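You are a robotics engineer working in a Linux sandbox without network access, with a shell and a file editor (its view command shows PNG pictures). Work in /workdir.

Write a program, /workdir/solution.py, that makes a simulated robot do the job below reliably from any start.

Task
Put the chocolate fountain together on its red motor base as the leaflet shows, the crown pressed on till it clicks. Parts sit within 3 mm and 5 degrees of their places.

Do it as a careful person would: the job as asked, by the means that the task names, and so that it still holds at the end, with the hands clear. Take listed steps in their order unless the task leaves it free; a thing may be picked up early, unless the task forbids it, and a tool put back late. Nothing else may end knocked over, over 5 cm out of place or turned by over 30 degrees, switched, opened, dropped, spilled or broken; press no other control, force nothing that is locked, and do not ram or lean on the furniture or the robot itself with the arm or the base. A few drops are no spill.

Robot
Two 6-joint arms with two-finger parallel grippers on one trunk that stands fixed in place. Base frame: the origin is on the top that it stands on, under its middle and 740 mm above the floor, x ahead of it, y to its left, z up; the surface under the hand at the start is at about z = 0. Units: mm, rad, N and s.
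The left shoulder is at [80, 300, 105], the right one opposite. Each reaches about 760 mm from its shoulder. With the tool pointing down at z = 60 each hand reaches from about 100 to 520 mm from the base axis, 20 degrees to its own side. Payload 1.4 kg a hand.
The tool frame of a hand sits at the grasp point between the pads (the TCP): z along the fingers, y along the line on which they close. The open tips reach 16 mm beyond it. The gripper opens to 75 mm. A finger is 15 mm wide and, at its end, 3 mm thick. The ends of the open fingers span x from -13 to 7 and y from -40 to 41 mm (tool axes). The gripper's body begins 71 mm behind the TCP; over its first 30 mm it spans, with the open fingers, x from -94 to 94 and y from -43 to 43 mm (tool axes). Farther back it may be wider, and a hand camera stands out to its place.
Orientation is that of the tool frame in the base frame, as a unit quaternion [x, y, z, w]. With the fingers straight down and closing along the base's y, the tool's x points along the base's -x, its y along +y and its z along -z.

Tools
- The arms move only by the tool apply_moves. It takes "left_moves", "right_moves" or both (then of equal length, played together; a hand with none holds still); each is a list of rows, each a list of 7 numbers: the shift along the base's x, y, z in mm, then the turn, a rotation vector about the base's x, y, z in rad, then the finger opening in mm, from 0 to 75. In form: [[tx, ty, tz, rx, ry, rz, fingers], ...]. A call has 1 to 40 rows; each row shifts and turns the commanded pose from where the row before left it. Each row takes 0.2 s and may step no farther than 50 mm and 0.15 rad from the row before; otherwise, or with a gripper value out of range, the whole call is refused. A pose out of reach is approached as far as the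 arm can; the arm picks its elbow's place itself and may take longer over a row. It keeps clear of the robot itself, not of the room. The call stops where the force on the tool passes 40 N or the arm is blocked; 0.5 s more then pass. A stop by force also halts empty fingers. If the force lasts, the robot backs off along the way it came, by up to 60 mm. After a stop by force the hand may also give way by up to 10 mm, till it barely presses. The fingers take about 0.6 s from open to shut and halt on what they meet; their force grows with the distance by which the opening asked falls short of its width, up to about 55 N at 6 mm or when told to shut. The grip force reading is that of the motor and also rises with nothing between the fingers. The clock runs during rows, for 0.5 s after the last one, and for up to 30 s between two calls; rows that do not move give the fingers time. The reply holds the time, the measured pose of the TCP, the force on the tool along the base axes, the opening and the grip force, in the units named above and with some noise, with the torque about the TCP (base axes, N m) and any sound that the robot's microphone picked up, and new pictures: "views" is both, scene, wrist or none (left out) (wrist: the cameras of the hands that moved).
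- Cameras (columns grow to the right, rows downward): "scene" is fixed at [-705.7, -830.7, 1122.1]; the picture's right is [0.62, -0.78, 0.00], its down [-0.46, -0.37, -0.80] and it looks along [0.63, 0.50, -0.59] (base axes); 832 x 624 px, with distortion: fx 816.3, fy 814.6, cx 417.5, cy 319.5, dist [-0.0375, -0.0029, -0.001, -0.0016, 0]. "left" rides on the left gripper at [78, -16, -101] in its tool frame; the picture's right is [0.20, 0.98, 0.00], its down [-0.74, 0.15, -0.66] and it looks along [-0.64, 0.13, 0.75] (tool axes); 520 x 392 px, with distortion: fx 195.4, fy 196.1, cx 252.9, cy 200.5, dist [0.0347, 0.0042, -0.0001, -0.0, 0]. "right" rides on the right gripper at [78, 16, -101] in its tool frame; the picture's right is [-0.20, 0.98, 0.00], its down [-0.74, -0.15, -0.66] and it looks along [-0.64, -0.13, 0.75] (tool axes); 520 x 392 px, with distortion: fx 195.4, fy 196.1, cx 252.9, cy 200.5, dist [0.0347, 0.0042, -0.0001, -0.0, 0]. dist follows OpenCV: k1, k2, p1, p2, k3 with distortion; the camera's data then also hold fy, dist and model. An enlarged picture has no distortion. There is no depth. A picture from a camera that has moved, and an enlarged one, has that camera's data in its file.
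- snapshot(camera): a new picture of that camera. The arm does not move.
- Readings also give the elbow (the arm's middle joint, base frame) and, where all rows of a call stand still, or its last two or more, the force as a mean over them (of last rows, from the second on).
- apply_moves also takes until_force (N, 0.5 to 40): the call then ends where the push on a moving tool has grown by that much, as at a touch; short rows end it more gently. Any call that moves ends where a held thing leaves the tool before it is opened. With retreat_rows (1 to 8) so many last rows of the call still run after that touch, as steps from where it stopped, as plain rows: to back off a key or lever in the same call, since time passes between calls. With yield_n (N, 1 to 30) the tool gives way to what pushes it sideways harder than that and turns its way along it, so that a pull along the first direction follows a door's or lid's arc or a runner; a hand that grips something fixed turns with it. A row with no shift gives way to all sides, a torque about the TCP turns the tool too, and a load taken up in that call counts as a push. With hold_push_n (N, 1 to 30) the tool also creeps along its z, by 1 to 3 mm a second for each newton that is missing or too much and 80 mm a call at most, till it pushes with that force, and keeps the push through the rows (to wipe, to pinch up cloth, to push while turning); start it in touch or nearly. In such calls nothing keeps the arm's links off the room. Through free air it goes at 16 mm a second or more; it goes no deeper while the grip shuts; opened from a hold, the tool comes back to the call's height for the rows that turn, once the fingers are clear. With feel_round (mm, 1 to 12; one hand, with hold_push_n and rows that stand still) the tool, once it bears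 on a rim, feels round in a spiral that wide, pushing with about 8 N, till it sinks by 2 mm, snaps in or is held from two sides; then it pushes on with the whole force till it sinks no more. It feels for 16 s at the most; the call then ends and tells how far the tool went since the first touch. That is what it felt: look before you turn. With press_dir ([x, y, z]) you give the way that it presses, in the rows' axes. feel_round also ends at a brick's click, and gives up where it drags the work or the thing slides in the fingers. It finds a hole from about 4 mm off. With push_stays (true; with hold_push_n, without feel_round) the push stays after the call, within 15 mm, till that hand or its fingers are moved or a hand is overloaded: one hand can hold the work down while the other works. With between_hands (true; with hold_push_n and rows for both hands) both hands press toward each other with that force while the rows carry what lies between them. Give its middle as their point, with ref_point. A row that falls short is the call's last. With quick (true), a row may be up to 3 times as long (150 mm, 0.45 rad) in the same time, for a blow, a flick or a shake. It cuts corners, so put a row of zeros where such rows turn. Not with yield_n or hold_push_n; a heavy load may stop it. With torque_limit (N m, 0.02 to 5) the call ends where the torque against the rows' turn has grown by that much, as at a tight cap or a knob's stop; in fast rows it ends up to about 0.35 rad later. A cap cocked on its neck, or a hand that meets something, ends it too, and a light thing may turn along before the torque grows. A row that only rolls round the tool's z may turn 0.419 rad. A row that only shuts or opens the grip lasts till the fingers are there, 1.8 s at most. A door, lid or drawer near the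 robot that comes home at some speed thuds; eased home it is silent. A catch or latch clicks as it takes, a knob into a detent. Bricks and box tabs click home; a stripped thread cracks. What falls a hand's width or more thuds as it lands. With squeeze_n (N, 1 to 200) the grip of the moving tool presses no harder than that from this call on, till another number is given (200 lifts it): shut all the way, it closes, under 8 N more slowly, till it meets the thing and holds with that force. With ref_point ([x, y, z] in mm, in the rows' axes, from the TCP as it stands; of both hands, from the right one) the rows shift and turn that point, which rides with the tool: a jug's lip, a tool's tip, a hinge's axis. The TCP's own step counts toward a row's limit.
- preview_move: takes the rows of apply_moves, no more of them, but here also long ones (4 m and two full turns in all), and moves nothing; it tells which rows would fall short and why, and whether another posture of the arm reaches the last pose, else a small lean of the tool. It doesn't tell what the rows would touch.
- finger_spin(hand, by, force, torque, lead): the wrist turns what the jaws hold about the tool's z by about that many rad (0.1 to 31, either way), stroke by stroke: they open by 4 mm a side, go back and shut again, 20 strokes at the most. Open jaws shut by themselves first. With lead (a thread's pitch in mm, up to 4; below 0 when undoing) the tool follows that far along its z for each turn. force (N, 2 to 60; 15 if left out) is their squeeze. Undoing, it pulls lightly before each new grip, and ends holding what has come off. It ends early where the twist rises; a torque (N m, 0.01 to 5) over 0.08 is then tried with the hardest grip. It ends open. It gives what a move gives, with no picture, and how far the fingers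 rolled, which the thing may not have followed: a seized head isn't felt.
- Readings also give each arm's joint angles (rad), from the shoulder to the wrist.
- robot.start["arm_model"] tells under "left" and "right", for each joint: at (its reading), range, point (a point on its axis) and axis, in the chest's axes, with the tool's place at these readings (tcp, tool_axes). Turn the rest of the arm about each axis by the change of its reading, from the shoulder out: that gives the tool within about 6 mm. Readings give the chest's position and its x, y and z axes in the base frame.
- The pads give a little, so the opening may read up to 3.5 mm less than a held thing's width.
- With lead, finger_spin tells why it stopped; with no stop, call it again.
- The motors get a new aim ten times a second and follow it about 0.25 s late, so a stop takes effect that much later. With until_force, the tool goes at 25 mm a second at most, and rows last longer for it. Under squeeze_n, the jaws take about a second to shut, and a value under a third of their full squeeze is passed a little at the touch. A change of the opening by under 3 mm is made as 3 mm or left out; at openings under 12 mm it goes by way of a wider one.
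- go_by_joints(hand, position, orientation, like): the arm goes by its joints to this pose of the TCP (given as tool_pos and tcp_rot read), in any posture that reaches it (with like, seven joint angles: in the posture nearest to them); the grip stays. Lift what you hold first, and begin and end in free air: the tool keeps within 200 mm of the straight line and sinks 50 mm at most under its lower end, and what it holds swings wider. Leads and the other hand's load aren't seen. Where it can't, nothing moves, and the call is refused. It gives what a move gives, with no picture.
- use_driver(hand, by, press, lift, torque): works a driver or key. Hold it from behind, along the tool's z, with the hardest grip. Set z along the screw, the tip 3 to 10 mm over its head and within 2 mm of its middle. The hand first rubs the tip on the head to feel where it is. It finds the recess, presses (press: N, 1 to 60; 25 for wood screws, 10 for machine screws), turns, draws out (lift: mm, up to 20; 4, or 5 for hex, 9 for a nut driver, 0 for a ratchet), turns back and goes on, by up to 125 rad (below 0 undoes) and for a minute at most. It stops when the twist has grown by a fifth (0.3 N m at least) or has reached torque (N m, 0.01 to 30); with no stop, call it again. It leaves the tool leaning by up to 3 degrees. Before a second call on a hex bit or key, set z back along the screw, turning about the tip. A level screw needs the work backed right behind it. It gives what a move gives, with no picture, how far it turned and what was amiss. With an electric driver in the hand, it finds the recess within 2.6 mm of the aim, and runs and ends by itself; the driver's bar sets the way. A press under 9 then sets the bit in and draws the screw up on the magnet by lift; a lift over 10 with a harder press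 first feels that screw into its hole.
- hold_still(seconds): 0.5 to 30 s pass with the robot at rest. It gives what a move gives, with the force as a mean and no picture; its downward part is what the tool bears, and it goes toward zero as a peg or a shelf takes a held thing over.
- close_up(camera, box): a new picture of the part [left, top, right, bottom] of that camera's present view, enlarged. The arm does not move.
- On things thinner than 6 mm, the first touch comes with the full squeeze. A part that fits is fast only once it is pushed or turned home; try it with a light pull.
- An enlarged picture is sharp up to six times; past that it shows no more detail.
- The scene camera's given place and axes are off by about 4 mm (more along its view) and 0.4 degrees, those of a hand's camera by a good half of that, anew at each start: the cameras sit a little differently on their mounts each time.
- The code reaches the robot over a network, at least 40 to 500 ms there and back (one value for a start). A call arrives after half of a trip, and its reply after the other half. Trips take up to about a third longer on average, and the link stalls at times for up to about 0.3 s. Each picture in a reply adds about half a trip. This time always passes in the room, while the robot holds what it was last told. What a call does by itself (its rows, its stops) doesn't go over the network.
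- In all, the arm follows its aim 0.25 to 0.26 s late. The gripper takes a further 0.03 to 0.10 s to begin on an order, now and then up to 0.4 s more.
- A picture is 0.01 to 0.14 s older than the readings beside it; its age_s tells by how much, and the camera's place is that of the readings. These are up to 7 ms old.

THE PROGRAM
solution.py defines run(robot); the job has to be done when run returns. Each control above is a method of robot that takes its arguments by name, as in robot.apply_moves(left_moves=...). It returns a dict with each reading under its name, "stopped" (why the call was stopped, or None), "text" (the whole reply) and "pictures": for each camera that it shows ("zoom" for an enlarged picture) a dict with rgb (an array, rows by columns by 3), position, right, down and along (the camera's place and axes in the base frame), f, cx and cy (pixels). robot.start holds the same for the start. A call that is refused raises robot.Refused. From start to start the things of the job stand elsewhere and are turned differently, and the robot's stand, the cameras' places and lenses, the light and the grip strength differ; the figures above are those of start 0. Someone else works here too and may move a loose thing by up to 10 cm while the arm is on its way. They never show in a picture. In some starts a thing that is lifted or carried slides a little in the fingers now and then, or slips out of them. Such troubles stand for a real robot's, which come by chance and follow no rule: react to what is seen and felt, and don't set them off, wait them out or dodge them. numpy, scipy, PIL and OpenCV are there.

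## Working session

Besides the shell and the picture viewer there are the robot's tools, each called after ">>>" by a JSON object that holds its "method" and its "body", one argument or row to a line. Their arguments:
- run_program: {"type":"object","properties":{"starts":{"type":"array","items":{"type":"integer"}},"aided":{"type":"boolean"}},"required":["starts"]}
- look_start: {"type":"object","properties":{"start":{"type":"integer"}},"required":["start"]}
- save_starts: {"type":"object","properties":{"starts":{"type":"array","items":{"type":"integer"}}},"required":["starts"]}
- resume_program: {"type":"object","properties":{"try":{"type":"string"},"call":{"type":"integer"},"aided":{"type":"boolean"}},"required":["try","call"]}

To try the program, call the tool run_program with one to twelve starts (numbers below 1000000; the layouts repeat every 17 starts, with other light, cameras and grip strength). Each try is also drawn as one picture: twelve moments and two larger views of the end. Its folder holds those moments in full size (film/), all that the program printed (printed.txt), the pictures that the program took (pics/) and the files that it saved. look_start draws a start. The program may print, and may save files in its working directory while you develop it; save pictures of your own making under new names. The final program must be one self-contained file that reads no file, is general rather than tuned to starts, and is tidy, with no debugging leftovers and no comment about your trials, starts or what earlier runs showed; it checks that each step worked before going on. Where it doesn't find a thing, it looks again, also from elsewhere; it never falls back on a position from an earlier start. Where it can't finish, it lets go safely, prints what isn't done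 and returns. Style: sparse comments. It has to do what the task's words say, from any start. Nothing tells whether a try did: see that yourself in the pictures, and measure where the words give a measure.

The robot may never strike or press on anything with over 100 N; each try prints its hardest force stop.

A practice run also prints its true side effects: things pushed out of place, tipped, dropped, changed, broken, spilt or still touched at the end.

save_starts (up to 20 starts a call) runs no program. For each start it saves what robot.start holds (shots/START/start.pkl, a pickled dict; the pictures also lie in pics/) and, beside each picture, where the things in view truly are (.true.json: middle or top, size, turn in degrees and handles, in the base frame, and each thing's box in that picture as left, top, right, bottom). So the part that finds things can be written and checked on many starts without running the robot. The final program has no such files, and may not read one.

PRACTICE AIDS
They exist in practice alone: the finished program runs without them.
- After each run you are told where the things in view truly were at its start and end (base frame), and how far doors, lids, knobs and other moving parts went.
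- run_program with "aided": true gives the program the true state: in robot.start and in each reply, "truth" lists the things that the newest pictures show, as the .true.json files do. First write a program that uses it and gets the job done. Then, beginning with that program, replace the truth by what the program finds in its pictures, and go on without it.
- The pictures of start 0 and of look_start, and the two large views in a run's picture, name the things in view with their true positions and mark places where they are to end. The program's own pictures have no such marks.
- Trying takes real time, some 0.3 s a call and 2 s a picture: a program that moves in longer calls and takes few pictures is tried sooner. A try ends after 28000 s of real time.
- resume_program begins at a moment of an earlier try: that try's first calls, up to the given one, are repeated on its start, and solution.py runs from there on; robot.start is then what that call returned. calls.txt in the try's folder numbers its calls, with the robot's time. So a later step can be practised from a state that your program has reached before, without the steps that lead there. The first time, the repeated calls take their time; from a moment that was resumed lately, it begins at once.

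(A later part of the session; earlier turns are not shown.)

```bash
cd /workdir; cat src/d_vision.py src/e_belief.py src/f_arm.py
```

```text
class View:
    """A picture with its camera and the things that may block its sight."""
    BINS = 8

    def __init__(self, picture, blockers=()):
        self.rgb = np.asarray(picture["rgb"], np.uint8)
        self.eye = np.array(picture["position"], float)
        self.axes = np.array([picture[k] for k in ("right", "down", "along")], float)
        self.f = np.array([picture["f"], picture.get("fy", picture["f"])], float)
        self.centre = np.array([picture["cx"], picture["cy"]], float)
        self.dist = np.array(picture.get("dist", np.zeros(5)), float)
        self.size = np.array(self.rgb.shape[1::-1])
        self.image = (255 * (np.arange(256) / 255) ** 0.7).astype(np.float32)[self.rgb]
        self.blockers = list(blockers)

    def project(self, P):
        c = (P - self.eye) @ self.axes.T
        xy = np.clip(c[..., :2] / np.maximum(c[..., 2:], 1e-6), -2, 2)
        x, y = xy[..., 0], xy[..., 1]
        k1, k2, p1, p2, k3 = self.dist
        r2 = x * x + y * y
        g = 1 + r2 * (k1 + r2 * (k2 + r2 * k3))
        uv = np.stack([x * g + 2 * p1 * x * y + p2 * (r2 + 2 * x * x), y * g + p1 * (r2 + 2 * y * y) + 2 * p2 * x * y], -1)
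        return np.where(c[..., 2:] > 1, uv * self.f + self.centre, -1e4)

    def inside(self, uv, border=3):
        return ((uv > border) & (uv < self.size - 1 - border)).all(-1)

    def sees(self, P, others=()):
        seen = self.inside(self.project(P))
        for b in [*self.blockers, *others]:
            if seen.any():
                seen[seen] = ~b.blocks(P[seen], self.eye)
        return seen

    def scale(self, point):
        """Pixels per millimetre at a point."""
        return self.f[0] / max((point - self.eye) @ self.axes[2], 20)

    def sample(self, image, uv):
        flat = uv.reshape(-1, uv.shape[-2], 2).astype(np.float32)
        out = cv2.remap(image, flat[..., 0], flat[..., 1], cv2.INTER_LINEAR, borderMode=cv2.BORDER_REPLICATE)
        return out.reshape(uv.shape[:-1] + image.shape[2:])

    def lookup(self, mask, P):
        """Which points fall on a mask's pixels."""
        uv = self.project(P)
        inside = self.inside(uv)
        u, v = np.moveaxis(np.rint(uv).astype(int) * inside[..., None], -1, 0)
        return inside & (mask[v, u] > 0)

    @functools.lru_cache(2)
    def ridges(self):
        """The strength and direction of the edges, thinned to one pixel."""
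        smooth = cv2.GaussianBlur(self.image, (0, 0), 0.8)
        gx, gy = (cv2.Sobel(smooth, -1, *d) / 8 for d in ((1, 0), (0, 1)))
        xx, xy, yy = (gx * gx).mean(2), (gx * gy).mean(2), (gy * gy).mean(2)
        angle, power = np.arctan2(2 * xy, xx - yy) / 2, np.hypot(2 * xy, xx - yy)
        grid = np.indices(angle.shape, np.float32)[::-1].transpose(1, 2, 0)
        step = np.stack([np.cos(angle), np.sin(angle)], -1)
        ridge = power >= np.maximum(self.sample(power, grid + step), self.sample(power, grid - step))
        return ridge * power / (power + 16), angle

    @functools.lru_cache(12)
    def edge_map(self, tolerance):
        """For each direction, how near a pixel lies to an edge of that direction, less what is usual around it."""
        (strength, angle), layers = self.ridges(), []
        for k in range(self.BINS):
            thin = strength * np.square(np.square(np.square(np.cos(angle - k * np.pi / self.BINS))))
            near = cv2.GaussianBlur(cv2.dilate(thin, np.ones((tolerance + 1,) * 2)), (0, 0), 0.4 * tolerance)
            layers.append(np.rint(100 * near - 70 * cv2.blur(near, (6 * tolerance + 1,) * 2)).astype(np.int8))
        return np.array(layers)

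    def edge_score(self, uv, normals, tolerance):
        k = np.round(np.arctan2(normals[:, 1], normals[:, 0]) * self.BINS / np.pi).astype(int) % self.BINS
        u, v = (np.clip(np.rint(uv[..., i]).astype(int), 0, self.size[i] - 1) for i in (0, 1))
        return self.edge_map(tolerance)[k, v, u] * self.inside(uv, 1) / 100


class Outline:
    """The visible edges of some bodies in a view, and how they shift as the bodies move about a pivot."""

    def __init__(self, view, bodies, others, pivot, pitch):
        parts = [b.contour(view.eye, pitch / view.scale(b.middle)) for b in bodies]
        P, T, N = (np.vstack(a) for a in zip(*parts))
        seen = view.sees(P + 0.25 * N, [*bodies, *others])
        self.points, T = P[seen], T[seen]
        self.uv = view.project(self.points)
        slope = np.stack([(view.project(self.points + 0.01 * e) - self.uv) * 100 for e in np.eye(3)], -1)
        self.tangent = unit(apply(slope, T))
        self.normal = self.tangent[:, ::-1] * [1, -1]
        self.motion = np.concatenate([slope, np.cross((self.points - pivot)[:, None], slope)], -1)
        self.across = np.einsum("ni,nij->nj", self.normal, self.motion)

    def edges(self, view, reach):
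        """Offsets and strengths of the edges in the picture along each normal."""
        d = np.arange(-reach - 2, reach + 2.1, 0.5)
        uv = self.uv[:, None] + d[:, None] * self.normal[:, None]
        line = sum(view.sample(view.image, uv + t * self.tangent[:, None]) for t in (-1.5, 0, 1.5)) / 3
        line = cv2.GaussianBlur(line, (7, 1), 1.2)
        g = norm(line[:, 2:] - line[:, :-2], axis=2) / np.sqrt(3)
        a, b, c = g[:, :-2], g[:, 1:-1], g[:, 2:]
        offset = d[2:-2] + 0.25 * np.clip((a - c) / np.minimum(a - 2 * b + c, -1e-6), -2, 2)
        shoulder = cv2.dilate(g, np.ones((1, 9)))[:, 1:-1]
        return offset, ((b >= a) & (b > c) & (b > 0.45 * shoulder)) * b * b / (b * b + 9)


class Match:
    """Bodies fitted to a view: their twist from the guess, its information, and the share of edges found."""

    def __init__(self, guess, pivot, twist, info=None, score=0.0, count=0):
        self.guess, self.pivot, self.twist, self.info, self.score, self.count = guess, pivot, twist, info, score, count
        self.bodies = [self.carry(b) for b in guess]

    def carry(self, body):
        return body.moved(rot(self.twist[3:]), self.twist[:3], self.pivot)


def polish(view, bodies, others, pivot, prior, twist):
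    """Pulls the outline onto the nearest edges."""
    for width in (2.5, 1.5, 1.0):
        line = Outline(view, Match(bodies, pivot, twist).bodies, others, pivot + twist[:3], 3.0)
        if len(line.uv) < 12:
            return Match(bodies, pivot, twist, np.zeros((6, 6)))
        offset, strength = line.edges(view, 2 * width + 1)
        rows, step = np.arange(len(offset)), np.zeros(6)
        for _ in range(5):
            weights = strength * np.exp(-0.5 * ((offset - (line.across @ step)[:, None]) / (0.7 * width)) ** 2)
            pick = weights.argmax(1)
            weight = weights[rows, pick]
            info = line.across.T @ (weight[:, None] * line.across) * 0.5
            step = np.linalg.solve(info + prior, line.across.T @ (weight * offset[rows, pick]) * 0.5 - prior @ twist)
        twist = np.r_[twist[:3] + step[:3], rotvec(rot(step[3:]) @ rot(twist[3:]))]
    return Match(bodies, pivot, twist, info, weight.mean(), len(weight))


def fit(view, bodies, spread, others=(), pivot=None):
    """Fits bodies as one rigid thing; spread holds the doubt in their shift and their turn about the pivot."""
    pivot = bodies[0].middle if pivot is None else pivot
    cov = np.diag(np.square(spread)) if np.ndim(spread) == 1 else spread
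    prior = np.linalg.inv(cov)
    pitch = max(3.0, max(b.shape.radius * view.scale(b.middle) for b in bodies) / 9)
    line = Outline(view, bodies, others, pivot, pitch)
    if len(line.uv) < 12:
        return Match(bodies, pivot, np.zeros(6), np.zeros((6, 6)))
    extent = np.sqrt(np.einsum("ni,ij,nj->n", line.across, cov, line.across).mean())
    seeds = [np.zeros(6)]
    if extent > 1.5:
        twists = RNG.multivariate_normal(np.zeros(6), cov, 3000)
        stiffness = line.across.T @ line.across / len(line.uv)
        for tolerance in [t for t in (16, 8, 4) if t < extent / 1.5] + [2, 2]:
            moves = ((some @ line.motion.reshape(-1, 6).T).reshape(len(some), -1, 2) for some in batches(twists, 300))
            score = np.concatenate([view.edge_score(line.uv + move, line.normal, tolerance).mean(1) for move in moves])
            score -= 0.003 * ((twists @ prior) * twists).sum(1)
            best = twists[np.argsort(-score)[:60]]
            jitter = np.linalg.inv(stiffness / (0.45 * tolerance) ** 2 + 4 * prior)
            twists = np.vstack([best, np.repeat(best, 20, 0) + RNG.multivariate_normal(np.zeros(6), jitter, 1200)])
        seeds = [best[0]]
        for t in best:
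            if len(seeds) < 3 and all((t - s) @ stiffness @ (t - s) > 4 for s in seeds):
                seeds.append(t)
        seeds.append(np.zeros(6))
    matches = [polish(view, bodies, others, pivot, prior, s) for s in seeds]
    most = max(m.count for m in matches) or 1
    best = max(matches, key=lambda m: m.score * min(1, 1.3 * m.count / most) - 0.002 * m.twist @ prior @ m.twist)
    return polish(view, bodies, others, pivot, prior, best.twist)


FINGER = np.array([(6, 0, 17), (-9, 0, 17), (6, 4, 17), (-9, 4, 17), (8, -1, -58), (8, 26, -58), (-70, -1, -58),
                   (-70, 26, -58), (8, 24, -42), (-60, 0, -35)], float)
PALM = np.array([(x, y, z) for x in (-94, 10) for y in (-46, 46) for z in (-57, -190)], float)


def hand_hulls(p, R, opening):
    fingers = [(FINGER + [0, opening / 2, 0]) * [1, s, 1] for s in (1, -1)]
    return [Hull(corners @ R.T + p) for corners in fingers + [PALM]]


class Belief:
    """One Gaussian estimate of the arms' and cameras' errors and of the parts' poses."""

    def __init__(self):
        self.x, self.P, self.slots = np.zeros(0), np.zeros((0, 0)), {}

    def add(self, key, sigmas):
        self.slots[key] = slice(len(self.x), len(self.x) + len(sigmas))
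        self.x, self.P = np.r_[self.x, np.zeros(len(sigmas))], block_diag(self.P, np.diag(np.square(sigmas)))

    def __getitem__(self, key):
        return self.x[self.slots[key]]

    def columns(self, key, block):
        J = np.zeros((len(block), len(self.x)))
        J[:, self.slots[key]] = block
        return J

    def loosen(self, key, sigmas):
        self.P[self.slots[key], self.slots[key]] += np.diag(np.square(sigmas))

    def forget(self, key, keep, sigmas):
        """Keeps only a share of what is known of an entry; the rest is zero give or take sigmas."""
        scale = np.ones(len(self.x))
        scale[self.slots[key]] = keep
        self.x, self.P = scale * self.x, scale[:, None] * self.P * scale
        self.loosen(key, sigmas * np.sqrt(1 - np.square(keep)))

    def learn(self, row, miss, sigma):
        """Takes in that a measure, which goes with row x, is truly greater by miss."""
        gain = self.P @ row / (row @ self.P @ row + sigma ** 2)
        self.x, self.P = self.x + gain * miss, self.P - np.outer(gain, row @ self.P)

    def absorb(self, H, S, match):
        """Takes in a fit that was made with the prior S on the twist H x."""
        gain = self.P @ H.T @ np.linalg.inv(S)
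        self.x = self.x + gain @ match.twist
        self.P = self.P - gain @ (S - np.linalg.inv(match.info + np.linalg.inv(S))) @ gain.T
        self.P = (self.P + self.P.T) / 2


class Rider:
    """Something with an uncertain pose that stands on the table or rides on a hand or a part."""

    def __init__(self, belief, name, sigmas, pivot, on=None):
        self.belief, self.name, self.pivot, self.on = belief, name, pivot, on
        belief.add(name, sigmas)

    def carrier(self):
        return self.on.pose() if self.on else (np.zeros(3), np.eye(3))

    def correction(self):
        error = self.belief[self.name]
        E = rot(error[3:])
        return E, self.pivot + error[:3] - E @ self.pivot

    def jacobian(self):
        p, R = self.carrier()
        pivot = p + R @ (self.pivot + self.belief[self.name][:3])
        J = self.belief.columns(self.name, shifted(-pivot) @ block_diag(R, R))
        return J + self.on.jacobian() if self.on else J


class Part(Rider):
    """A part of the fountain; its freedom says how it can move where it is."""
    STANDING = np.array([1, 1, 0, 0, 0, 0])
    LYING = np.array([1, 1, 0, 0, 0, 0.012])
    PROPPED = np.array([1, 1, 0.8, 0.014, 0.014, 0.012])
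    SEATED = np.array([0.35, 0.35, 0.4, 0.002, 0.002, 0])
    ASKEW = np.array([1, 1, 1, 0.02, 0.02, 0.02])
    HELD = np.array([1, 0.5, 1, 0.01, 0.025, 0.01])

    def __init__(self, belief, name):
        super().__init__(belief, name, np.zeros(6), np.zeros(3))
        self.freedom, self.lifted = np.zeros(6), False
        self.drop()

    def drop(self):
        self.guess, self.on, self.lost = None, None, True

    def put(self, body, freedom, doubt, on=None):
        """Starts a new estimate; the body is given in the axes of what it rides on."""
        self.belief.forget(self.name, 0, doubt * freedom + ([0.2] * 3 + [0.001] * 3))
        self.guess, self.freedom, self.on, self.lost = body, freedom, on, False
        self.pivot = np.zeros(3) if freedom is self.HELD else body.foot

    def lay(self, body, doubt):
        freedom = self.STANDING if not body.lying else self.PROPPED if self.name == "tower" else self.LYING
        self.put(resting(self.name, body.middle, body.axis), freedom, doubt)

    def loosen(self, doubt):
        self.belief.loosen(self.name, doubt * self.freedom)

    def rock(self):
        """A seated part may have shifted within its play."""
        if self.freedom is self.SEATED:
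            self.belief.forget(self.name, np.array([0.85, 0.85, 1, 0, 0, 0]), self.SEATED)

    @property
    def local(self):
        return self.guess.moved(*self.correction())

    @property
    def body(self):
        p, R = self.carrier()
        return self.local.moved(R, p)

    def pose(self):
        body = self.body
        return body.foot, rot(swing(UP, body.axis))


class Camera(Rider):
    def __init__(self, belief, name, picture, hand=None):
        self.lens = View(picture)
        p, R = hand.chain.forward(hand.q) if hand else (np.zeros(3), np.eye(3))
        self.axes = rot(rotvec(self.lens.axes.T)).T @ R
        sigmas = [1.6] * 3 + [0.004] * 3 if hand else [4] * 3 + [0.006] * 3
        super().__init__(belief, name, sigmas, (self.lens.eye - p) @ R, hand)

    def aim(self, view=None):
        """Gives a view the camera's present pose."""
        view = view or self.lens
        (p, R), (E, t) = self.carrier(), self.correction()
        view.eye, view.axes = R @ (E @ self.pivot + t) + p, self.axes @ (R @ E).T
        return view

    def read(self, picture):
        """The view in a picture; its camera data are also the finest reading of the arm."""
        view = View(picture)
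        if self.on:
            R = rot(rotvec(view.axes.T @ self.axes))
            self.on.note(view.eye - R @ self.pivot, R)
        return self.aim(view)
HAND_BALLS = np.array([(x, y, -72, 17) for x in (-80, -44, -8) for y in (-30, 0, 30)]
                      + [(-44, 0, z, 33) for z in (-105, -135, -166)] + [(x, 0, -118, 12) for x in (0, 22, 44)], float)
FINGER_BALLS = np.array([(-2, 2, 10, 6), (-6, 4, -4, 10), (-6, 8, -24, 13), (-28, 7, -20, 11), (-7, 12, -46, 14),
                         (-34, 12, -42, 14), (-60, 12, -45, 14), (-82, 12, -55, 12)], float)
# Link, share of its length, offset from its line, radius.
LINK_BALLS = [(0, 0, 0, 48), (0, 0.33, 0, 42), (0, 0.66, 0, 42), (1, 0, 0, 48), (1, 0.07, 55, 42), (1, 0.28, 44, 38),
              (1, 0.5, 31, 36), (1, 0.75, 15, 38), (2, 0, 0, 42), (2, 0.5, 0, 40), (2, 1, 0, 36)]


class Arm:
    """One arm: what its readings mean in truth, and how to steer its sticky joints."""
    SLOP = np.array([2.5, 1.5, 1.5, 2, 2, 3]) / 1000
    FRICTION = np.array([6, 10, 11, 11, 8, 7]) / 1000
    STIFFNESS = np.array([80, 80, 80, 10, 10, 10]) * 1000

    def __init__(self, robot, side, belief):
        self.robot, self.side, self.belief = robot, side, belief
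        self.chain = Chain(robot.start["arm_model"][side])
        self.lag = np.outer([-1, 1], self.FRICTION)
        self.load = self.grip = self.camera = self.q = None
        self.heard, self.pinch, self.wary, self.barred = "", 0, False, []
        belief.add((side, "offset"), [0.015, 0.02, 0.025, 0.055, 0.04, 0.06])
        belief.add((side, "sag"), [0, 0.03, 0.04, 0.06, 0.04, 0])
        belief.add((side, "slop"), self.SLOP)
        belief.add((side, "mount"), [11, 5, 5, 0.005, 0.012, 0.001])
        self.read(robot.start)
        self.command, self.width = self.q, 75

    def read(self, reply):
        self.note(np.array(reply[self.side + "_tool_pos"]), Rotation.from_quat(reply[self.side + "_tcp_rot"]).as_matrix())
        self.opening, self.force = reply[self.side + "_opening"], np.array(reply[self.side + "_wrist_force"])
        self.heard += str(reply.get("heard") or "")

    def note(self, p, R):
        q = self.chain.inverse(p, R)[0]
        if self.q is not None:
            self.travelled(np.abs(q - self.q))
        self.q = q

    def travelled(self, way):
        """The gears' play is new after a move, and the model of the arm is a little less sure."""
        self.belief.forget((self.side, "slop"), np.exp(-np.maximum(way - 0.0015, 0) / 0.01), self.SLOP)
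        self.belief.loosen((self.side, "offset"), 0.0012 * np.sqrt(way))

    def error(self, q):
        offset, sag, slop = (self.belief[self.side, key] for key in ("offset", "sag", "slop"))
        return offset + slop + sag * self.chain.screws(q)[1]

    def mount(self):
        error = self.belief[self.side, "mount"]
        E = rot(error[3:])
        return E, self.chain.foot + error[:3] - E @ self.chain.foot

    def links(self, q):
        (E, t), (*points, R) = self.mount(), self.chain.links(q + self.error(q))
        return [p @ E.T + t for p in points] + [E @ R]

    def pose(self, q=None):
        return self.links(self.q if q is None else q)[-2:]

    def jacobian(self):
        screws, lever = self.chain.screws(self.q + self.error(self.q))
        blocks = dict(offset=screws.T, slop=screws.T, sag=screws.T * lever, mount=shifted(-self.chain.foot))
        return sum(self.belief.columns((self.side, key), block) for key, block in blocks.items())

    def solve(self, p, R):
        """The readings at which the tool truly has a pose, and their room to the limits."""
        E, t = self.mount()
        q, room = self.chain.inverse((p - t) @ E, E.T @ R)
        q = q - self.error(q - self.error(q))
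        return q, np.minimum(room + 0.04, np.minimum(q - self.chain.low, self.chain.high - q).min(-1))

    def balls(self, q, opening, load=None):
        """Centres and radii of balls that cover the arm's links, then its hand and the load (in tool axes)."""
        *joints, p, R = self.links(q)
        local = [HAND_BALLS, [(*(self.camera.pivot + [6, 0, -8]), 17)]]
        local += [(FINGER_BALLS + [0, opening / 2, 0, 0]) * [1, s, 1, 1] for s in (1, -1)]
        if load is not None:
            local.append(np.insert(load.cloud(25), 3, 3, axis=1))
        local = np.vstack(local)
        normal = unit(np.cross(joints[2] - joints[1], polar(q[..., 0] + np.pi / 2)))
        links = np.stack([joints[i] + t * (joints[i + 1] - joints[i]) + off * normal for i, t, off, _ in LINK_BALLS], -2)
        hand = p[..., None, :] + local[:, :3] @ np.swapaxes(R, -1, -2)
        return np.concatenate([links, hand], -2), np.r_[[b[3] for b in LINK_BALLS], local[:, 3]]

    def blockers(self, q=None):
        q = self.q if q is None else q
        centres, radii = self.balls(q, self.opening)
        n = len(LINK_BALLS) + len(HAND_BALLS)
        used = np.r_[:len(LINK_BALLS), n - 3:n + 1]
        links = Balls(np.vstack([centres[used], self.chain.foot + 40 * UP]), np.r_[radii[used], 50])
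        return hand_hulls(*self.pose(q), self.opening) + [links]

    def rows(self, commands):
        P, R = self.chain.forward(np.vstack([self.command, commands]))
        return np.c_[np.diff(P, axis=0), rotvec(R[1:] @ R[:-1].transpose(0, 2, 1)), np.full(len(commands), self.width)]

    def play(self, commands, **options):
        """Sends joint commands as rows."""
        rows = self.rows(commands)
        splits = np.maximum(norm(rows[:, :3], axis=1) / 42, norm(rows[:, 3:6], axis=1) / 0.13).astype(int) + 1
        commands = np.vstack([np.linspace(a, b, n + 1)[1:] for a, b, n in zip([self.command, *commands], commands, splits)])
        for batch in batches(commands, 40):
            reply = self.robot.apply_moves(**{self.side + "_moves": self.rows(batch).tolist()}, **options)
            self.read(reply)
            halt = reply["stopped"] or "out of reach" in reply["text"]
            self.command = self.q if halt else batch[-1]
            if self.load and abs(self.opening - self.pinch) > 3.5:
                self.pinch = self.opening
                raise Trouble("the %s slipped in the fingers" % self.load.name)
            if halt:
                self.wary = True
                self.barred.append(self.q)
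                raise Trouble("the %s arm was held up (%s)" % (self.side, reply["stopped"] or "out of reach"))

    def follow(self, path, free=True):
        """Goes along a path of readings, leading each joint by its friction; in free air it learns that lead."""
        steps = np.diff(np.vstack([self.q, path]), axis=0)
        way = np.abs(steps).sum(0)
        up = 0.5 + 0.5 * np.sign(steps) * (way > 0.0012)
        self.play(path + self.lag[0] * (1 - up) + self.lag[1] * up, **(dict(until_force=30) if self.wary and free else {}))
        if free:
            miss = np.clip(path[-1] - self.q, -0.05, 0.05)
            gain = np.where(np.abs(miss) > 0.008, 0.6, 0.25)
            self.lag += gain * miss * np.array([1 - 0.3 * up[-1], 0.7 + 0.3 * up[-1]])

    def sweep(self, *postures, pace=1.0):
        """Readings row by row along straight lines in joint space, eased at both ends."""
        path = []
        for a, b in zip((self.q,) + postures, postures):
            line = np.linspace(a, b, 12)
            P, R = self.chain.forward(line)
            turn = norm(rotvec(R[1:] @ R[:-1].transpose(0, 2, 1)), axis=1).max()
            n = int(11 * max(norm(np.diff(P, axis=0), axis=1).max() / 24, turn / 0.07) / pace) + 1
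            path.append(a + np.outer(0.5 - 0.5 * np.cos(np.pi * np.arange(1, n + 1) / n), b - a))
        return np.vstack(path)

    def glide(self, p, R, stride=8.0, free=True):
        """Takes the tool along a straight line to a pose."""
        p0, R0 = self.pose()
        turn = rotvec(R @ R0.T)
        t = np.linspace(0, 1, int(max(norm(p - p0) / stride, norm(turn) / 0.04)) + 2)[1:, None]
        path, room = self.solve(p0 + t * (p - p0), rot(t * turn) @ R0)
        if room.min() < -0.02 or np.abs(np.diff(np.vstack([self.q, path]), axis=0)).max() > 0.3:
            raise OutOfReach("the %s hand cannot go that way" % self.side)
        self.follow(path, free)

    def fingers(self, width, **options):
        self.width = width
        self.play(np.array([self.command] * 2), **options)

    def push(self, rest, point, force):
        """Leans the joints from a resting command so that a point of the hand presses straight down."""
        levers = (self.chain.screws(self.q + self.error(self.q))[0] @ shifted(point).T)[:, 2]
        self.play(np.linspace(self.command, rest - force * levers / self.STIFFNESS, 4)[1:])
```

```bash
cd /workdir; cat src/g_plan.py src/h_bench.py src/i_find.py
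```

```text
MAST = Balls(np.r_[[[0, 0, 20], [0, 0, 70]], np.linspace([-5, 0, 115], [-175, 0, 580], 16), [[-165, 0, 640], [-135, 0, 710]]],
             np.r_[52, 45, [26] * 16, 40, 75])
PADS = {"basin": (0, 0, 15.5), "auger": (-3, 0, 9)}
TIP = (3.5, 0, 15.5)
PIN = 31.7
HEADINGS = np.arange(36) * np.pi / 18


def pose_for(load, foot, axis, R):
    """The tool pose nearest the axes R that gives a load this foot and axis."""
    R = rot(swing(R @ load.axis, axis)) @ R
    return foot - R @ load.foot, R


class Grip:
    """How a part is meant to sit in the fingers: pinched at a height where it has a width, its axis tilted to them."""

    def __init__(self, name, height, width, tilt):
        self.height, self.width, self.open = height, width, min(width + 25, 75)
        axis = np.array([-np.sin(tilt), 0, -np.cos(tilt)])
        self.load = Body(name, PADS.get(name, TIP) - height * axis, axis)

    def poses(self, body):
        x, _, z = -self.load.axis
        if body.lying:
            R = about(body.axis, rad([0, -12, 12, -24, 24])) @ hand_rotation(bearing(x * body.axis), 0)
        else:
            R = hand_rotation(HEADINGS, np.arctan2(x * body.axis[2], z * body.axis[2]))
        return pose_for(self.load, body.foot, body.axis, R)


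def grips(name, height, width, *tilts):
    return [Grip(name, height, width, tilt) for tilt in rad(tilts)]


class Step:
    """How a part is put on. Heights are those of its foot above its support's foot. At each gate's height the
    part's mouth has to pass an edge, with no more sideways error than the gate allows."""

    def __init__(self, support, hover, gates, seat, holds, mouth=0.0, stop=-1.5, guided=False, depths=(7,), rests=None):
        self.support, self.hover, self.gates, self.seat, self.grips = support, hover, gates, seat, holds
        self.mouth, self.stop, self.guided, self.depths = mouth, seat + stop, guided, depths
        self.rests = [seat] + (rests or [height for height, _ in gates])


STEPS = {
    "basin": Step("base", 112, [(101, 4), (88, 1.5)], 67, grips("basin", 7, 25.6, 30, 20, 38)),
    "tower": Step("basin", 46, [(33, 4), (19.1, 0.7)], 2.3, grips("tower", 72, 44, 42, 50, 58)),
    "large": Step("tower", 164, [(135.5, 4), (105.2, 2.6), (75.2, 1.2)], 43.5, grips("large", 23, 50, 48, 44, 54),
                  mouth=18.5, guided=True),
    "medium": Step("tower", 164, [(135.5, 2.6), (105.2, 1.2)], 75.7, grips("medium", 23, 45, 42, 48, 35, 54),
                   mouth=18.5, guided=True),
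    "small": Step("tower", 164, [(135.5, 0.6)], 105.7, grips("small", 23, 40, 42, 48, 35, 54), mouth=18.5),
    "auger": Step("tower", 166, [(154, 1.8)], 19, grips("auger", 148, 12, 80, 90, 73, 100), stop=3, depths=(7, 13),
                  rests=[PIN]),
    "crown": Step("tower", 188, [(169.4, 2), (154, 0.6)], 144.4, grips("crown", 5, 40, 42, 48, 35)),
}
BASE_GRIPS = grips("base", 71, 15.8, 0, 15, 30)
LYING_GRIPS = {"auger": grips("auger", 70, 22, 90, -90, 105, -70, -115) + grips("auger", 10, 22.7, 90, -90, -70, 110),
               "tower": grips("tower", 138, 34, 70, 58) + grips("tower", 78, 44, 90, -90, 110, -70),
               "crown": grips("crown", 10, 40, 90, -90, 115, -115, 62, -62)}


def relay_grips(body):
    """Grips for moving a part on the table; those for an upturned crown can lay it on its side."""
    if body.lying:
        return LYING_GRIPS[body.name]
    if body.axis[2] < 0:
        return grips("crown", 12, 40, 228, 232, 133)
    usual = STEPS[body.name].grips[0]
    return grips(body.name, usual.height, usual.width, *((40, 55, 28) if body.name == "tower" else (35, 20, 48, 6)))


class Space:
    """What an arm has to keep clear of."""

    def __init__(self, arm, points, balls):
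        self.arm, self.tree = arm, KDTree(np.vstack(points))
        self.centres, self.radii = np.vstack([c for c, _ in balls]), np.concatenate([r for _, r in balls])

    def gap(self, q, opening, load=None):
        """The least distance from the arm at these readings to anything else, up to 40 mm."""
        C, r = self.arm.balls(q, opening, load)
        gap = np.minimum(self.tree.query(C, distance_upper_bound=95)[0] - r, 40)
        n = len(LINK_BALLS)
        rigid = n + len(HAND_BALLS) + 1
        gap[..., :3] = 40
        gap[..., :rigid] = np.minimum(gap[..., :rigid], C[..., :rigid, 2] - r[:rigid] + 6)
        gap[..., rigid:] = np.minimum(gap[..., rigid:], C[..., rigid:, 2] - r[rigid:] + 18)
        squares = (C * C).sum(-1)[..., None] - 2 * C @ self.centres.T + (self.centres ** 2).sum(1)
        gap = np.minimum(gap, (np.sqrt(np.maximum(squares, 0)) - self.radii).min(-1) - r - 8)
        own = np.concatenate([C[..., :4, :], np.broadcast_to(self.arm.chain.foot + 40 * UP, C[..., :1, :].shape)], -2)
        apart = norm(C[..., n:, None, :] - own[..., None, :, :], axis=-1).min(-1) - r[n:] - 52
        return np.minimum(gap.min(-1), apart.min(-1))

    def merit(self, p, R, opening, load=None):
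        """How good each row of poses is to pass through; below zero it won't do."""
        q, room = self.arm.solve(p, np.broadcast_to(R, p.shape + (3,)))
        room = room.min(-1)
        merit = np.full(len(q), -9.0)
        ok = room > 0.05
        if ok.any():
            gap = np.concatenate([self.gap(some, opening, load).min(-1) for some in batches(q[ok], 100)])
            ease = 1 - 0.25 * np.abs(q[ok, :, 4]).max(-1) - 0.06 * np.abs(q[ok, :, 5]).max(-1)
            merit[ok] = np.minimum((gap - 3) / 25, 1) * np.minimum(room[ok] / 0.22, 1) * ease
        for posture in self.arm.barred:
            merit *= np.clip(norm(q - posture, axis=-1).min(-1) / 0.6, 0.3, 1)
        return merit

    def route(self, goal, opening, load=None):
        """Postures on a free way to the goal, or None."""
        arm, start = self.arm, self.arm.q
        tilts = [np.arccos(np.clip(-arm.pose(q)[1][2, 2], -1, 1)) for q in (start, goal)]
        yaw, out, z = combinations(np.linspace(start[0], goal[0], 3), [170, 270, 370], [170, 260, 340, 420])
        tilt = np.maximum(np.mean(tilts), (z - 110) / 300)
        vias, room = arm.solve(arm.chain.foot + out[:, None] * polar(yaw) + np.outer(z, UP), hand_rotation(yaw, tilt))
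        lifted = [arm.solve(p + np.outer([50, 100, 160], UP), np.array([R] * 3)) for p, R in map(arm.pose, (start, goal))]
        vias, room = (np.concatenate(a) for a in zip((vias, room), *lifted))
        vias = vias[room > 0.05]
        nodes = np.vstack([start, goal, vias[self.gap(vias, opening, load) > 12]])
        for clearance, slack in ((24, 3), (14, 3), (6, 3), (5, 8)):
            way = self.search(nodes, clearance, slack, opening, load)
            if way:
                return nodes[way[1:]]
        return None

    def search(self, nodes, clearance, slack, opening, load):
        """The shortest chain of free straight moves from the first posture to the second."""
        ends = self.gap(nodes, opening, load) - slack
        cost = norm((nodes[:, None] - nodes) * [1.5, 1.5, 1.2, 0.8, 0.6, 0.3], axis=-1) + 0.15
        checked = set()
        for _ in range(200):
            total, previous = dijkstra(cost, indices=0, return_predecessors=True)
            if not np.isfinite(total[1]):
                break
            way = [1]
            while way[0]:
                way.insert(0, previous[way[0]])
            for i, j in set(zip(way, way[1:])) - checked:
                checked.add((i, j))
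                t = np.linspace(0, 1, int(cost[i, j] * 22) + 3)
                rise = 3 * clearance * cost[i, j]
                need = np.minimum(clearance, np.minimum(ends[i] + rise * t, ends[j] + rise * (1 - t)))
                if (self.gap(nodes[i] + np.outer(t, nodes[j] - nodes[i]), opening, load) < need).any():
                    cost[i, j] = 0
                    break
            else:
                return way
        return None


class Bench:
    """The robot, the parts and what else stands on the table, as far as the cameras tell."""

    def __init__(self, robot):
        self.robot, self.belief = robot, Belief()
        pictures = robot.start["pictures"]
        self.arms = [Arm(robot, side, self.belief) for side in ("left", "right")]
        for arm in self.arms:
            arm.camera = Camera(self.belief, arm.side, pictures[arm.side], arm)
        self.scene = Camera(self.belief, "scene", pictures["scene"])
        self.parts = {name: Part(self.belief, name) for name in SHAPES}
        self.base = self.parts["base"]
        self.stack = [self.base]
        self.clutter = np.zeros((0, 3))

    def other(self, arm):
        return self.arms[arm is self.arms[0]]

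    def known(self, but=()):
        return [part for part in self.parts.values() if part.guess and part not in but]

    def settle(self, camera, view=None):
        """Brings a view up to date with the estimate."""
        view = camera.aim(view)
        view.blockers = [MAST] + [b for arm in self.arms for b in arm.blockers()]
        return view

    def picture(self, camera, points=None, border=0.0):
        """A new view, enlarged on the points if any are given."""
        if points is None:
            return self.settle(camera, camera.read(self.robot.snapshot(camera=camera.name)["pictures"][camera.name]))
        lens = camera.aim()
        uv = lens.project(points)
        uv = uv[lens.inside(uv, 0)]
        if not len(uv):
            return self.picture(camera)
        low, high = uv.min(0), uv.max(0)
        share = ((high - low + 2 * border * lens.scale(points.mean(0)) + 8) / lens.size).max()
        half = np.clip(max(share, lens.scale(points.mean(0)) / 5.5), 1 / 6, 1) * lens.size / 2
        centre = np.clip((low + high) / 2, half, lens.size - half)
        box = [int(round(v)) for v in (*(centre - half), *(centre + half))]
        return self.settle(camera, camera.read(self.robot.close_up(camera=camera.name, box=box)["pictures"]["zoom"]))

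    def doubt(self, camera, part, play=0.1):
        """How a part's pose before a camera depends on the estimate, and its covariance."""
        middle = part.body.middle
        H = shifted(middle) @ (part.jacobian() - camera.jacobian())
        depth = (middle - camera.aim().eye) * (0.012 if part.name == "auger" else 0.003)
        noise = block_diag(play ** 2 * np.eye(3) + np.outer(depth, depth), 0.004 ** 2 * np.eye(3))
        return H, H @ self.belief.P @ H.T + noise

    def spread(self, camera, part):
        """How far from the estimate a part may show, across the line of sight."""
        H = np.cross(unit(part.body.middle - camera.aim().eye), self.doubt(camera, part)[0][:3].T)
        return np.sqrt(np.diag(H.T @ self.belief.P @ H).max())

    def measure(self, camera, view, part, doubts=(0, 2.5, 7), along=()):
        """Fits a part, and others along with it, allowing for ever larger moves; returns None where it is hidden."""
        self.settle(camera, view)
        group = [part, *(p for p in along if p is not part)]
        others, before = [p.body for p in self.known(group)], self.belief.P
        good = 0.43 if part.name in ("auger", "tower") else 0.5
        best, share = None, view.sees(part.body.cloud(15), others).mean()
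        for doubt in [doubt for doubt in doubts if min(doubt, 7) <= 28 * share]:
            self.belief.P = before.copy()
            part.loosen(doubt)
            H, S = self.doubt(camera, part, 0.5 if group[1:] else 0.1)
            match = fit(view, [p.body for p in group], S, others)
            if match.count < 30:
                break
            strain = match.twist @ np.linalg.solve(S, match.twist)
            score = match.score - 0.018 * min(doubt, 7)
            if best is None or score - 0.004 * strain > best[0]:
                best = score - 0.004 * strain, score, match, H, S, self.belief.P
            if match.score > good + 0.1 and strain < 16:
                break
        self.belief.P = before
        if best is None:
            return None
        _, score, match, H, S, P = best
        if score < good:
            return False if share > 0.25 else None
        self.belief.P = P
        self.belief.absorb(H, S, match)
        return True

    def look(self, camera, *parts, doubts=(0, 2.5, 7), focus=None):
        """Takes a picture of some parts and measures each; the fountain is first found as a whole."""
        stacked = [part for part in parts if part in self.stack]
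        unsure = stacked and self.stack[1:] and self.spread(camera, stacked[0]) > 1.2
        points = np.vstack([part.body.cloud(25) for part in (*parts, *(self.stack if unsure else ()))])
        if focus is not None and not unsure:
            points = points[norm(points - focus, axis=1) < 60]
        if not self.settle(camera).sees(points).any():
            return [None] * len(parts)
        view = self.picture(camera, points, 3 + 3 * max(self.spread(camera, part) for part in parts))
        whole = unsure and self.measure(camera, view, self.base, along=self.stack)
        found = [self.measure(camera, view, part, (0,) if part in self.stack[1:] else doubts) for part in parts]
        return [True if whole and part in stacked else result for part, result in zip(parts, found)]

    def likeliest(self, part, cameras, choices, spread=(2, 2, 2, 0.04, 0.04, 0.04), favour=0.0):
        """The index of the pose of a part that the cameras bear out best, or None, and the views taken."""
        points = np.vstack([body.cloud(25) for body in choices])
        views = [(camera, self.picture(camera, points, 12)) for camera in cameras if self.settle(camera).sees(points).any()]
        others, scores = [p.body for p in self.known([part])], np.zeros(len(choices))
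        for camera, view in views:
            for i, body in enumerate(choices):
                match = fit(view, [body], spread, others)
                paint = likeness(view, match.bodies[0], np.zeros((1, 3)), others)[0][0] if part.name == "crown" else 1
                scores[i] += max(match.score * min(paint / 0.3, 1) - 0.4, -0.05) * (match.count >= 30)
        self.note(part.name, scores)
        scores[0] += favour
        return scores.argmax() if scores.max() > 0.12 else None, views

    def space(self, arm, but=(), hollow=None, postures=None):
        """The obstacles for an arm, less some parts and a column round a point."""
        other = self.other(arm)
        points = [part.body.cloud(9) for part in self.known(but) if part.on not in self.arms]
        if hollow is not None:
            points = [P[norm(level(P - hollow), axis=1) > 45] for P in points]
        balls = [other.balls(q, other.width, other.load and other.load.local) for q in postures or [other.q]]
        return Space(arm, [self.clutter, *points], [(MAST.centres, MAST.radii), *balls])
PAINT = dict(base="red", crown="red", tower="pale", auger="dark", basin="steel", large="steel", medium="steel", small="steel")
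TIERS = ("large", "medium", "small")
CELL = 5
TABLE = np.stack(np.meshgrid(np.arange(-60, 760, CELL), np.arange(-850, 900, CELL), 0.0, indexing="ij"), -1)[:, :, 0]


@functools.lru_cache(12)
def paint_maps(view):
    """Which pixels show the table's wood, and which have each of the parts' colours."""
    hsv = cv2.cvtColor(cv2.GaussianBlur(view.rgb.astype(np.float32) / 255, (0, 0), 0.8), cv2.COLOR_RGB2HSV)
    hue, sat, value = np.moveaxis(hsv, 2, 0)
    uv = view.project(np.array(combinations(np.linspace(80, 450, 30), np.linspace(-450, 500, 60), [0])).T)
    h, s, v = view.sample(hsv, uv[None])[0].T
    bare = view.inside(uv) & (h > 25) & (h < 55) & (s > 0.2) & (s < 0.8) & (v > 0.25)
    h, s = (np.median(np.r_[x[bare], [usual] * 20]) for x, usual in ((h, 36), (s, 0.5)))
    glare = np.clip((value - 0.85) / 0.15, 0, 1)
    wood = (hue > h - 11) & (hue < h + 10 + 10 * glare) & (sat > 0.55 * s) & (sat < s + 0.33) & (value > 0.2)
    return dict(wood=wood, red=((hue < 17) | (hue > 340)) & (sat > 0.45) & (value > 0.12),
                pale=(sat < 0.8 * s) & (value > 0.3), steel=sat < 0.75 * s, dark=value < 0.42,
                paper=(sat < 0.45 * s) & (value > 0.45),
                sheen=~wood & (value > 0.97) & (hue > 40) & (hue < 63) & (sat > 0.08))


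def likeness(view, body, shifts, others=()):
    """For a body at each shift: how much of it has its colour, and how much of the table round it is bare."""
    maps, cloud = paint_maps(view), body.cloud(body.shape.radius / 2)
    inner = 0.9 * (cloud[np.linspace(0, len(cloud) - 1, 30).astype(int)] - body.middle) + body.middle
    ways = polar(np.arange(33) * np.pi / 16)
    rim = level(cloud[(cloud @ ways.T).argmax(0)]) + 12 * ways
    run = np.r_[0, np.cumsum(norm(np.diff(rim, axis=0), axis=1))]
    ring = np.array([np.interp(np.arange(18) * run[-1] / 18, run, x) for x in rim.T]).T
    shares = []
    for layers, paint in (([inner], PAINT[body.name]), ([ring, ring + cloud[:, 2].max() * UP], "wood")):
        seen = np.array([view.sees(shifts[0] + P, others) if len(shifts) == 1 else [True] for P in layers])
        hits = view.lookup(maps[paint], shifts[:, None, None] + np.array(layers)) & seen
        shares.append(hits.any(1).mean(1) / max(seen.any(0).mean(), 0.5))
    return shares


def auger_likeness(view, body):
    """Near 1 where a dark rod is thick at its foot, ribbed further on and thin at its top."""
    side = body.frame(view.eye)[1]

    def dark(low, high, *offsets):
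        height, offset = combinations(np.linspace(low, high, 15), offsets)
        return view.lookup(paint_maps(view)["dark"], body.foot + np.outer(height, body.axis) + np.outer(offset, side)).mean()

    filled = [dark(5, 125, 0), dark(3, 14, -7, 7), dark(128, 155, 0)]
    empty = [dark(138, 157, -10, 10), dark(-25, -10, 0), dark(170, 185, 0)]
    return 1.15 * np.prod(np.minimum(0.3 + np.r_[filled, 1 - np.array(empty)], 1))


def table_scores(view, body, places):
    """How well a body, shifted to each place, matches the colours and edges of a view."""
    scores = np.concatenate([np.prod(likeness(view, body, some), 0) for some in batches(places, 2000)])
    scores = np.minimum(scores / 0.4, 1)
    scores[scores < 0.4] = 0
    cells = np.where(scores[:, None] > 0, np.rint(places / 45) * 45, np.nan)
    for cell in np.unique(cells[scores > 0], axis=0):
        here = (cells == cell).all(1)
        line = Outline(view, [body.moved(shift=cell)], (), cell, 4.0)
        uv = line.uv + np.einsum("nij,mj->mni", line.motion[..., :3], places[here] - cell)
        scores[here] *= view.edge_score(uv, line.normal, 4).sum(1) / (len(line.uv) + 20)
    return scores


def judge(view, body, others):
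    """Fits a body on the table; returns how well it then matches, and the body."""
    rise, tip = (10, 0.16) if body.name == "tower" else (1.5, 0.01)
    spread = [12, 12, rise, tip, tip, 0.06] if body.lying else [7, 7, 3, 0.01, 0.01, 0.01]
    match = fit(view, [body], spread, others)
    body = match.bodies[0]
    paint, bare = likeness(view, body, np.zeros((1, 3)), others)
    merit = match.score * min(match.count / 40, 1) * min(paint[0] / 0.5, 1) * min(bare[0] / 0.5, 1)
    if body.name == "auger":
        merit *= auger_likeness(view, body)
    return merit, resting(body.name, body.middle, body.axis)


def vote(view, body, others):
    """How far a view speaks for a body on the table, against nothing and against what looks much like it."""
    clear = (view.sees(body.cloud(15), others).mean() - (0.5 if body.lying else 0.25)) / 0.4
    if clear <= 0 or view.scale(body.middle) < 0.3:
        return 0
    merit, body = judge(view, body, others)
    rivals = [resting(name, body.middle) for name in TIERS if name != body.name and body.name in TIERS]
    if body.lying and body.name != "crown":
        rivals = [resting(body.name, body.middle, -body.axis)]
    bar = max([0.45] + [judge(view, rival, others)[0] for rival in rivals if merit > 0.45])
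    return max(merit - bar, -0.12) * min(clear, 1)


def sightings(view, name, others, lying):
    """Places on the table where a view seems to show a part, as (merit, body), the best first."""
    shape = SHAPES[name]
    places = TABLE.reshape(-1, 3)
    middles = places + (SIDES[name] if lying else shape.height / 2) * UP
    near = cv2.dilate(paint_maps(view)[PAINT[name]].astype(np.uint8), np.ones((9, 9)))
    places = places[view.sees(middles) & view.lookup(near, middles)]
    for body in others:
        if not body.lying:
            places = places[norm(level(places - body.foot), axis=1) > body.shape.radius + 0.7 * shape.radius]
    if not len(places):
        return []
    axes = polar(np.arange(24) * np.pi / 24) if lying else [UP]
    scores = np.array([table_scores(view, resting(name, 0 * UP, axis), places) for axis in axes])
    score, turn, found = scores.max(0), scores.argmax(0), []
    while len(found) < 4 + 6 * lying and score.max() > 0.05:
        i = score.argmax()
        score[norm(places - places[i], axis=1) < 40] = 0
        for axis in (axes[turn[i]], -axes[turn[i]]) if lying else axes:
            found.append(judge(view, resting(name, places[i], axis), others))
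    return sorted(found, key=lambda f: -f[0])


def disc(radius):
    return cv2.getStructuringElement(cv2.MORPH_ELLIPSE, (2 * int(radius / CELL) + 1,) * 2)


def skyline(heights):
    """Points on the tops and sides of a height map of the table."""
    heights, places = cv2.dilate(heights, np.ones((2, 2)))[::2, ::2], TABLE[::2, ::2]
    floor = cv2.erode(heights, np.ones((3, 3)))
    return np.vstack([(places + (heights - drop)[..., None] * UP)[(heights - drop >= floor) & (heights > drop)]
                      for drop in range(0, 300, 15)])
```

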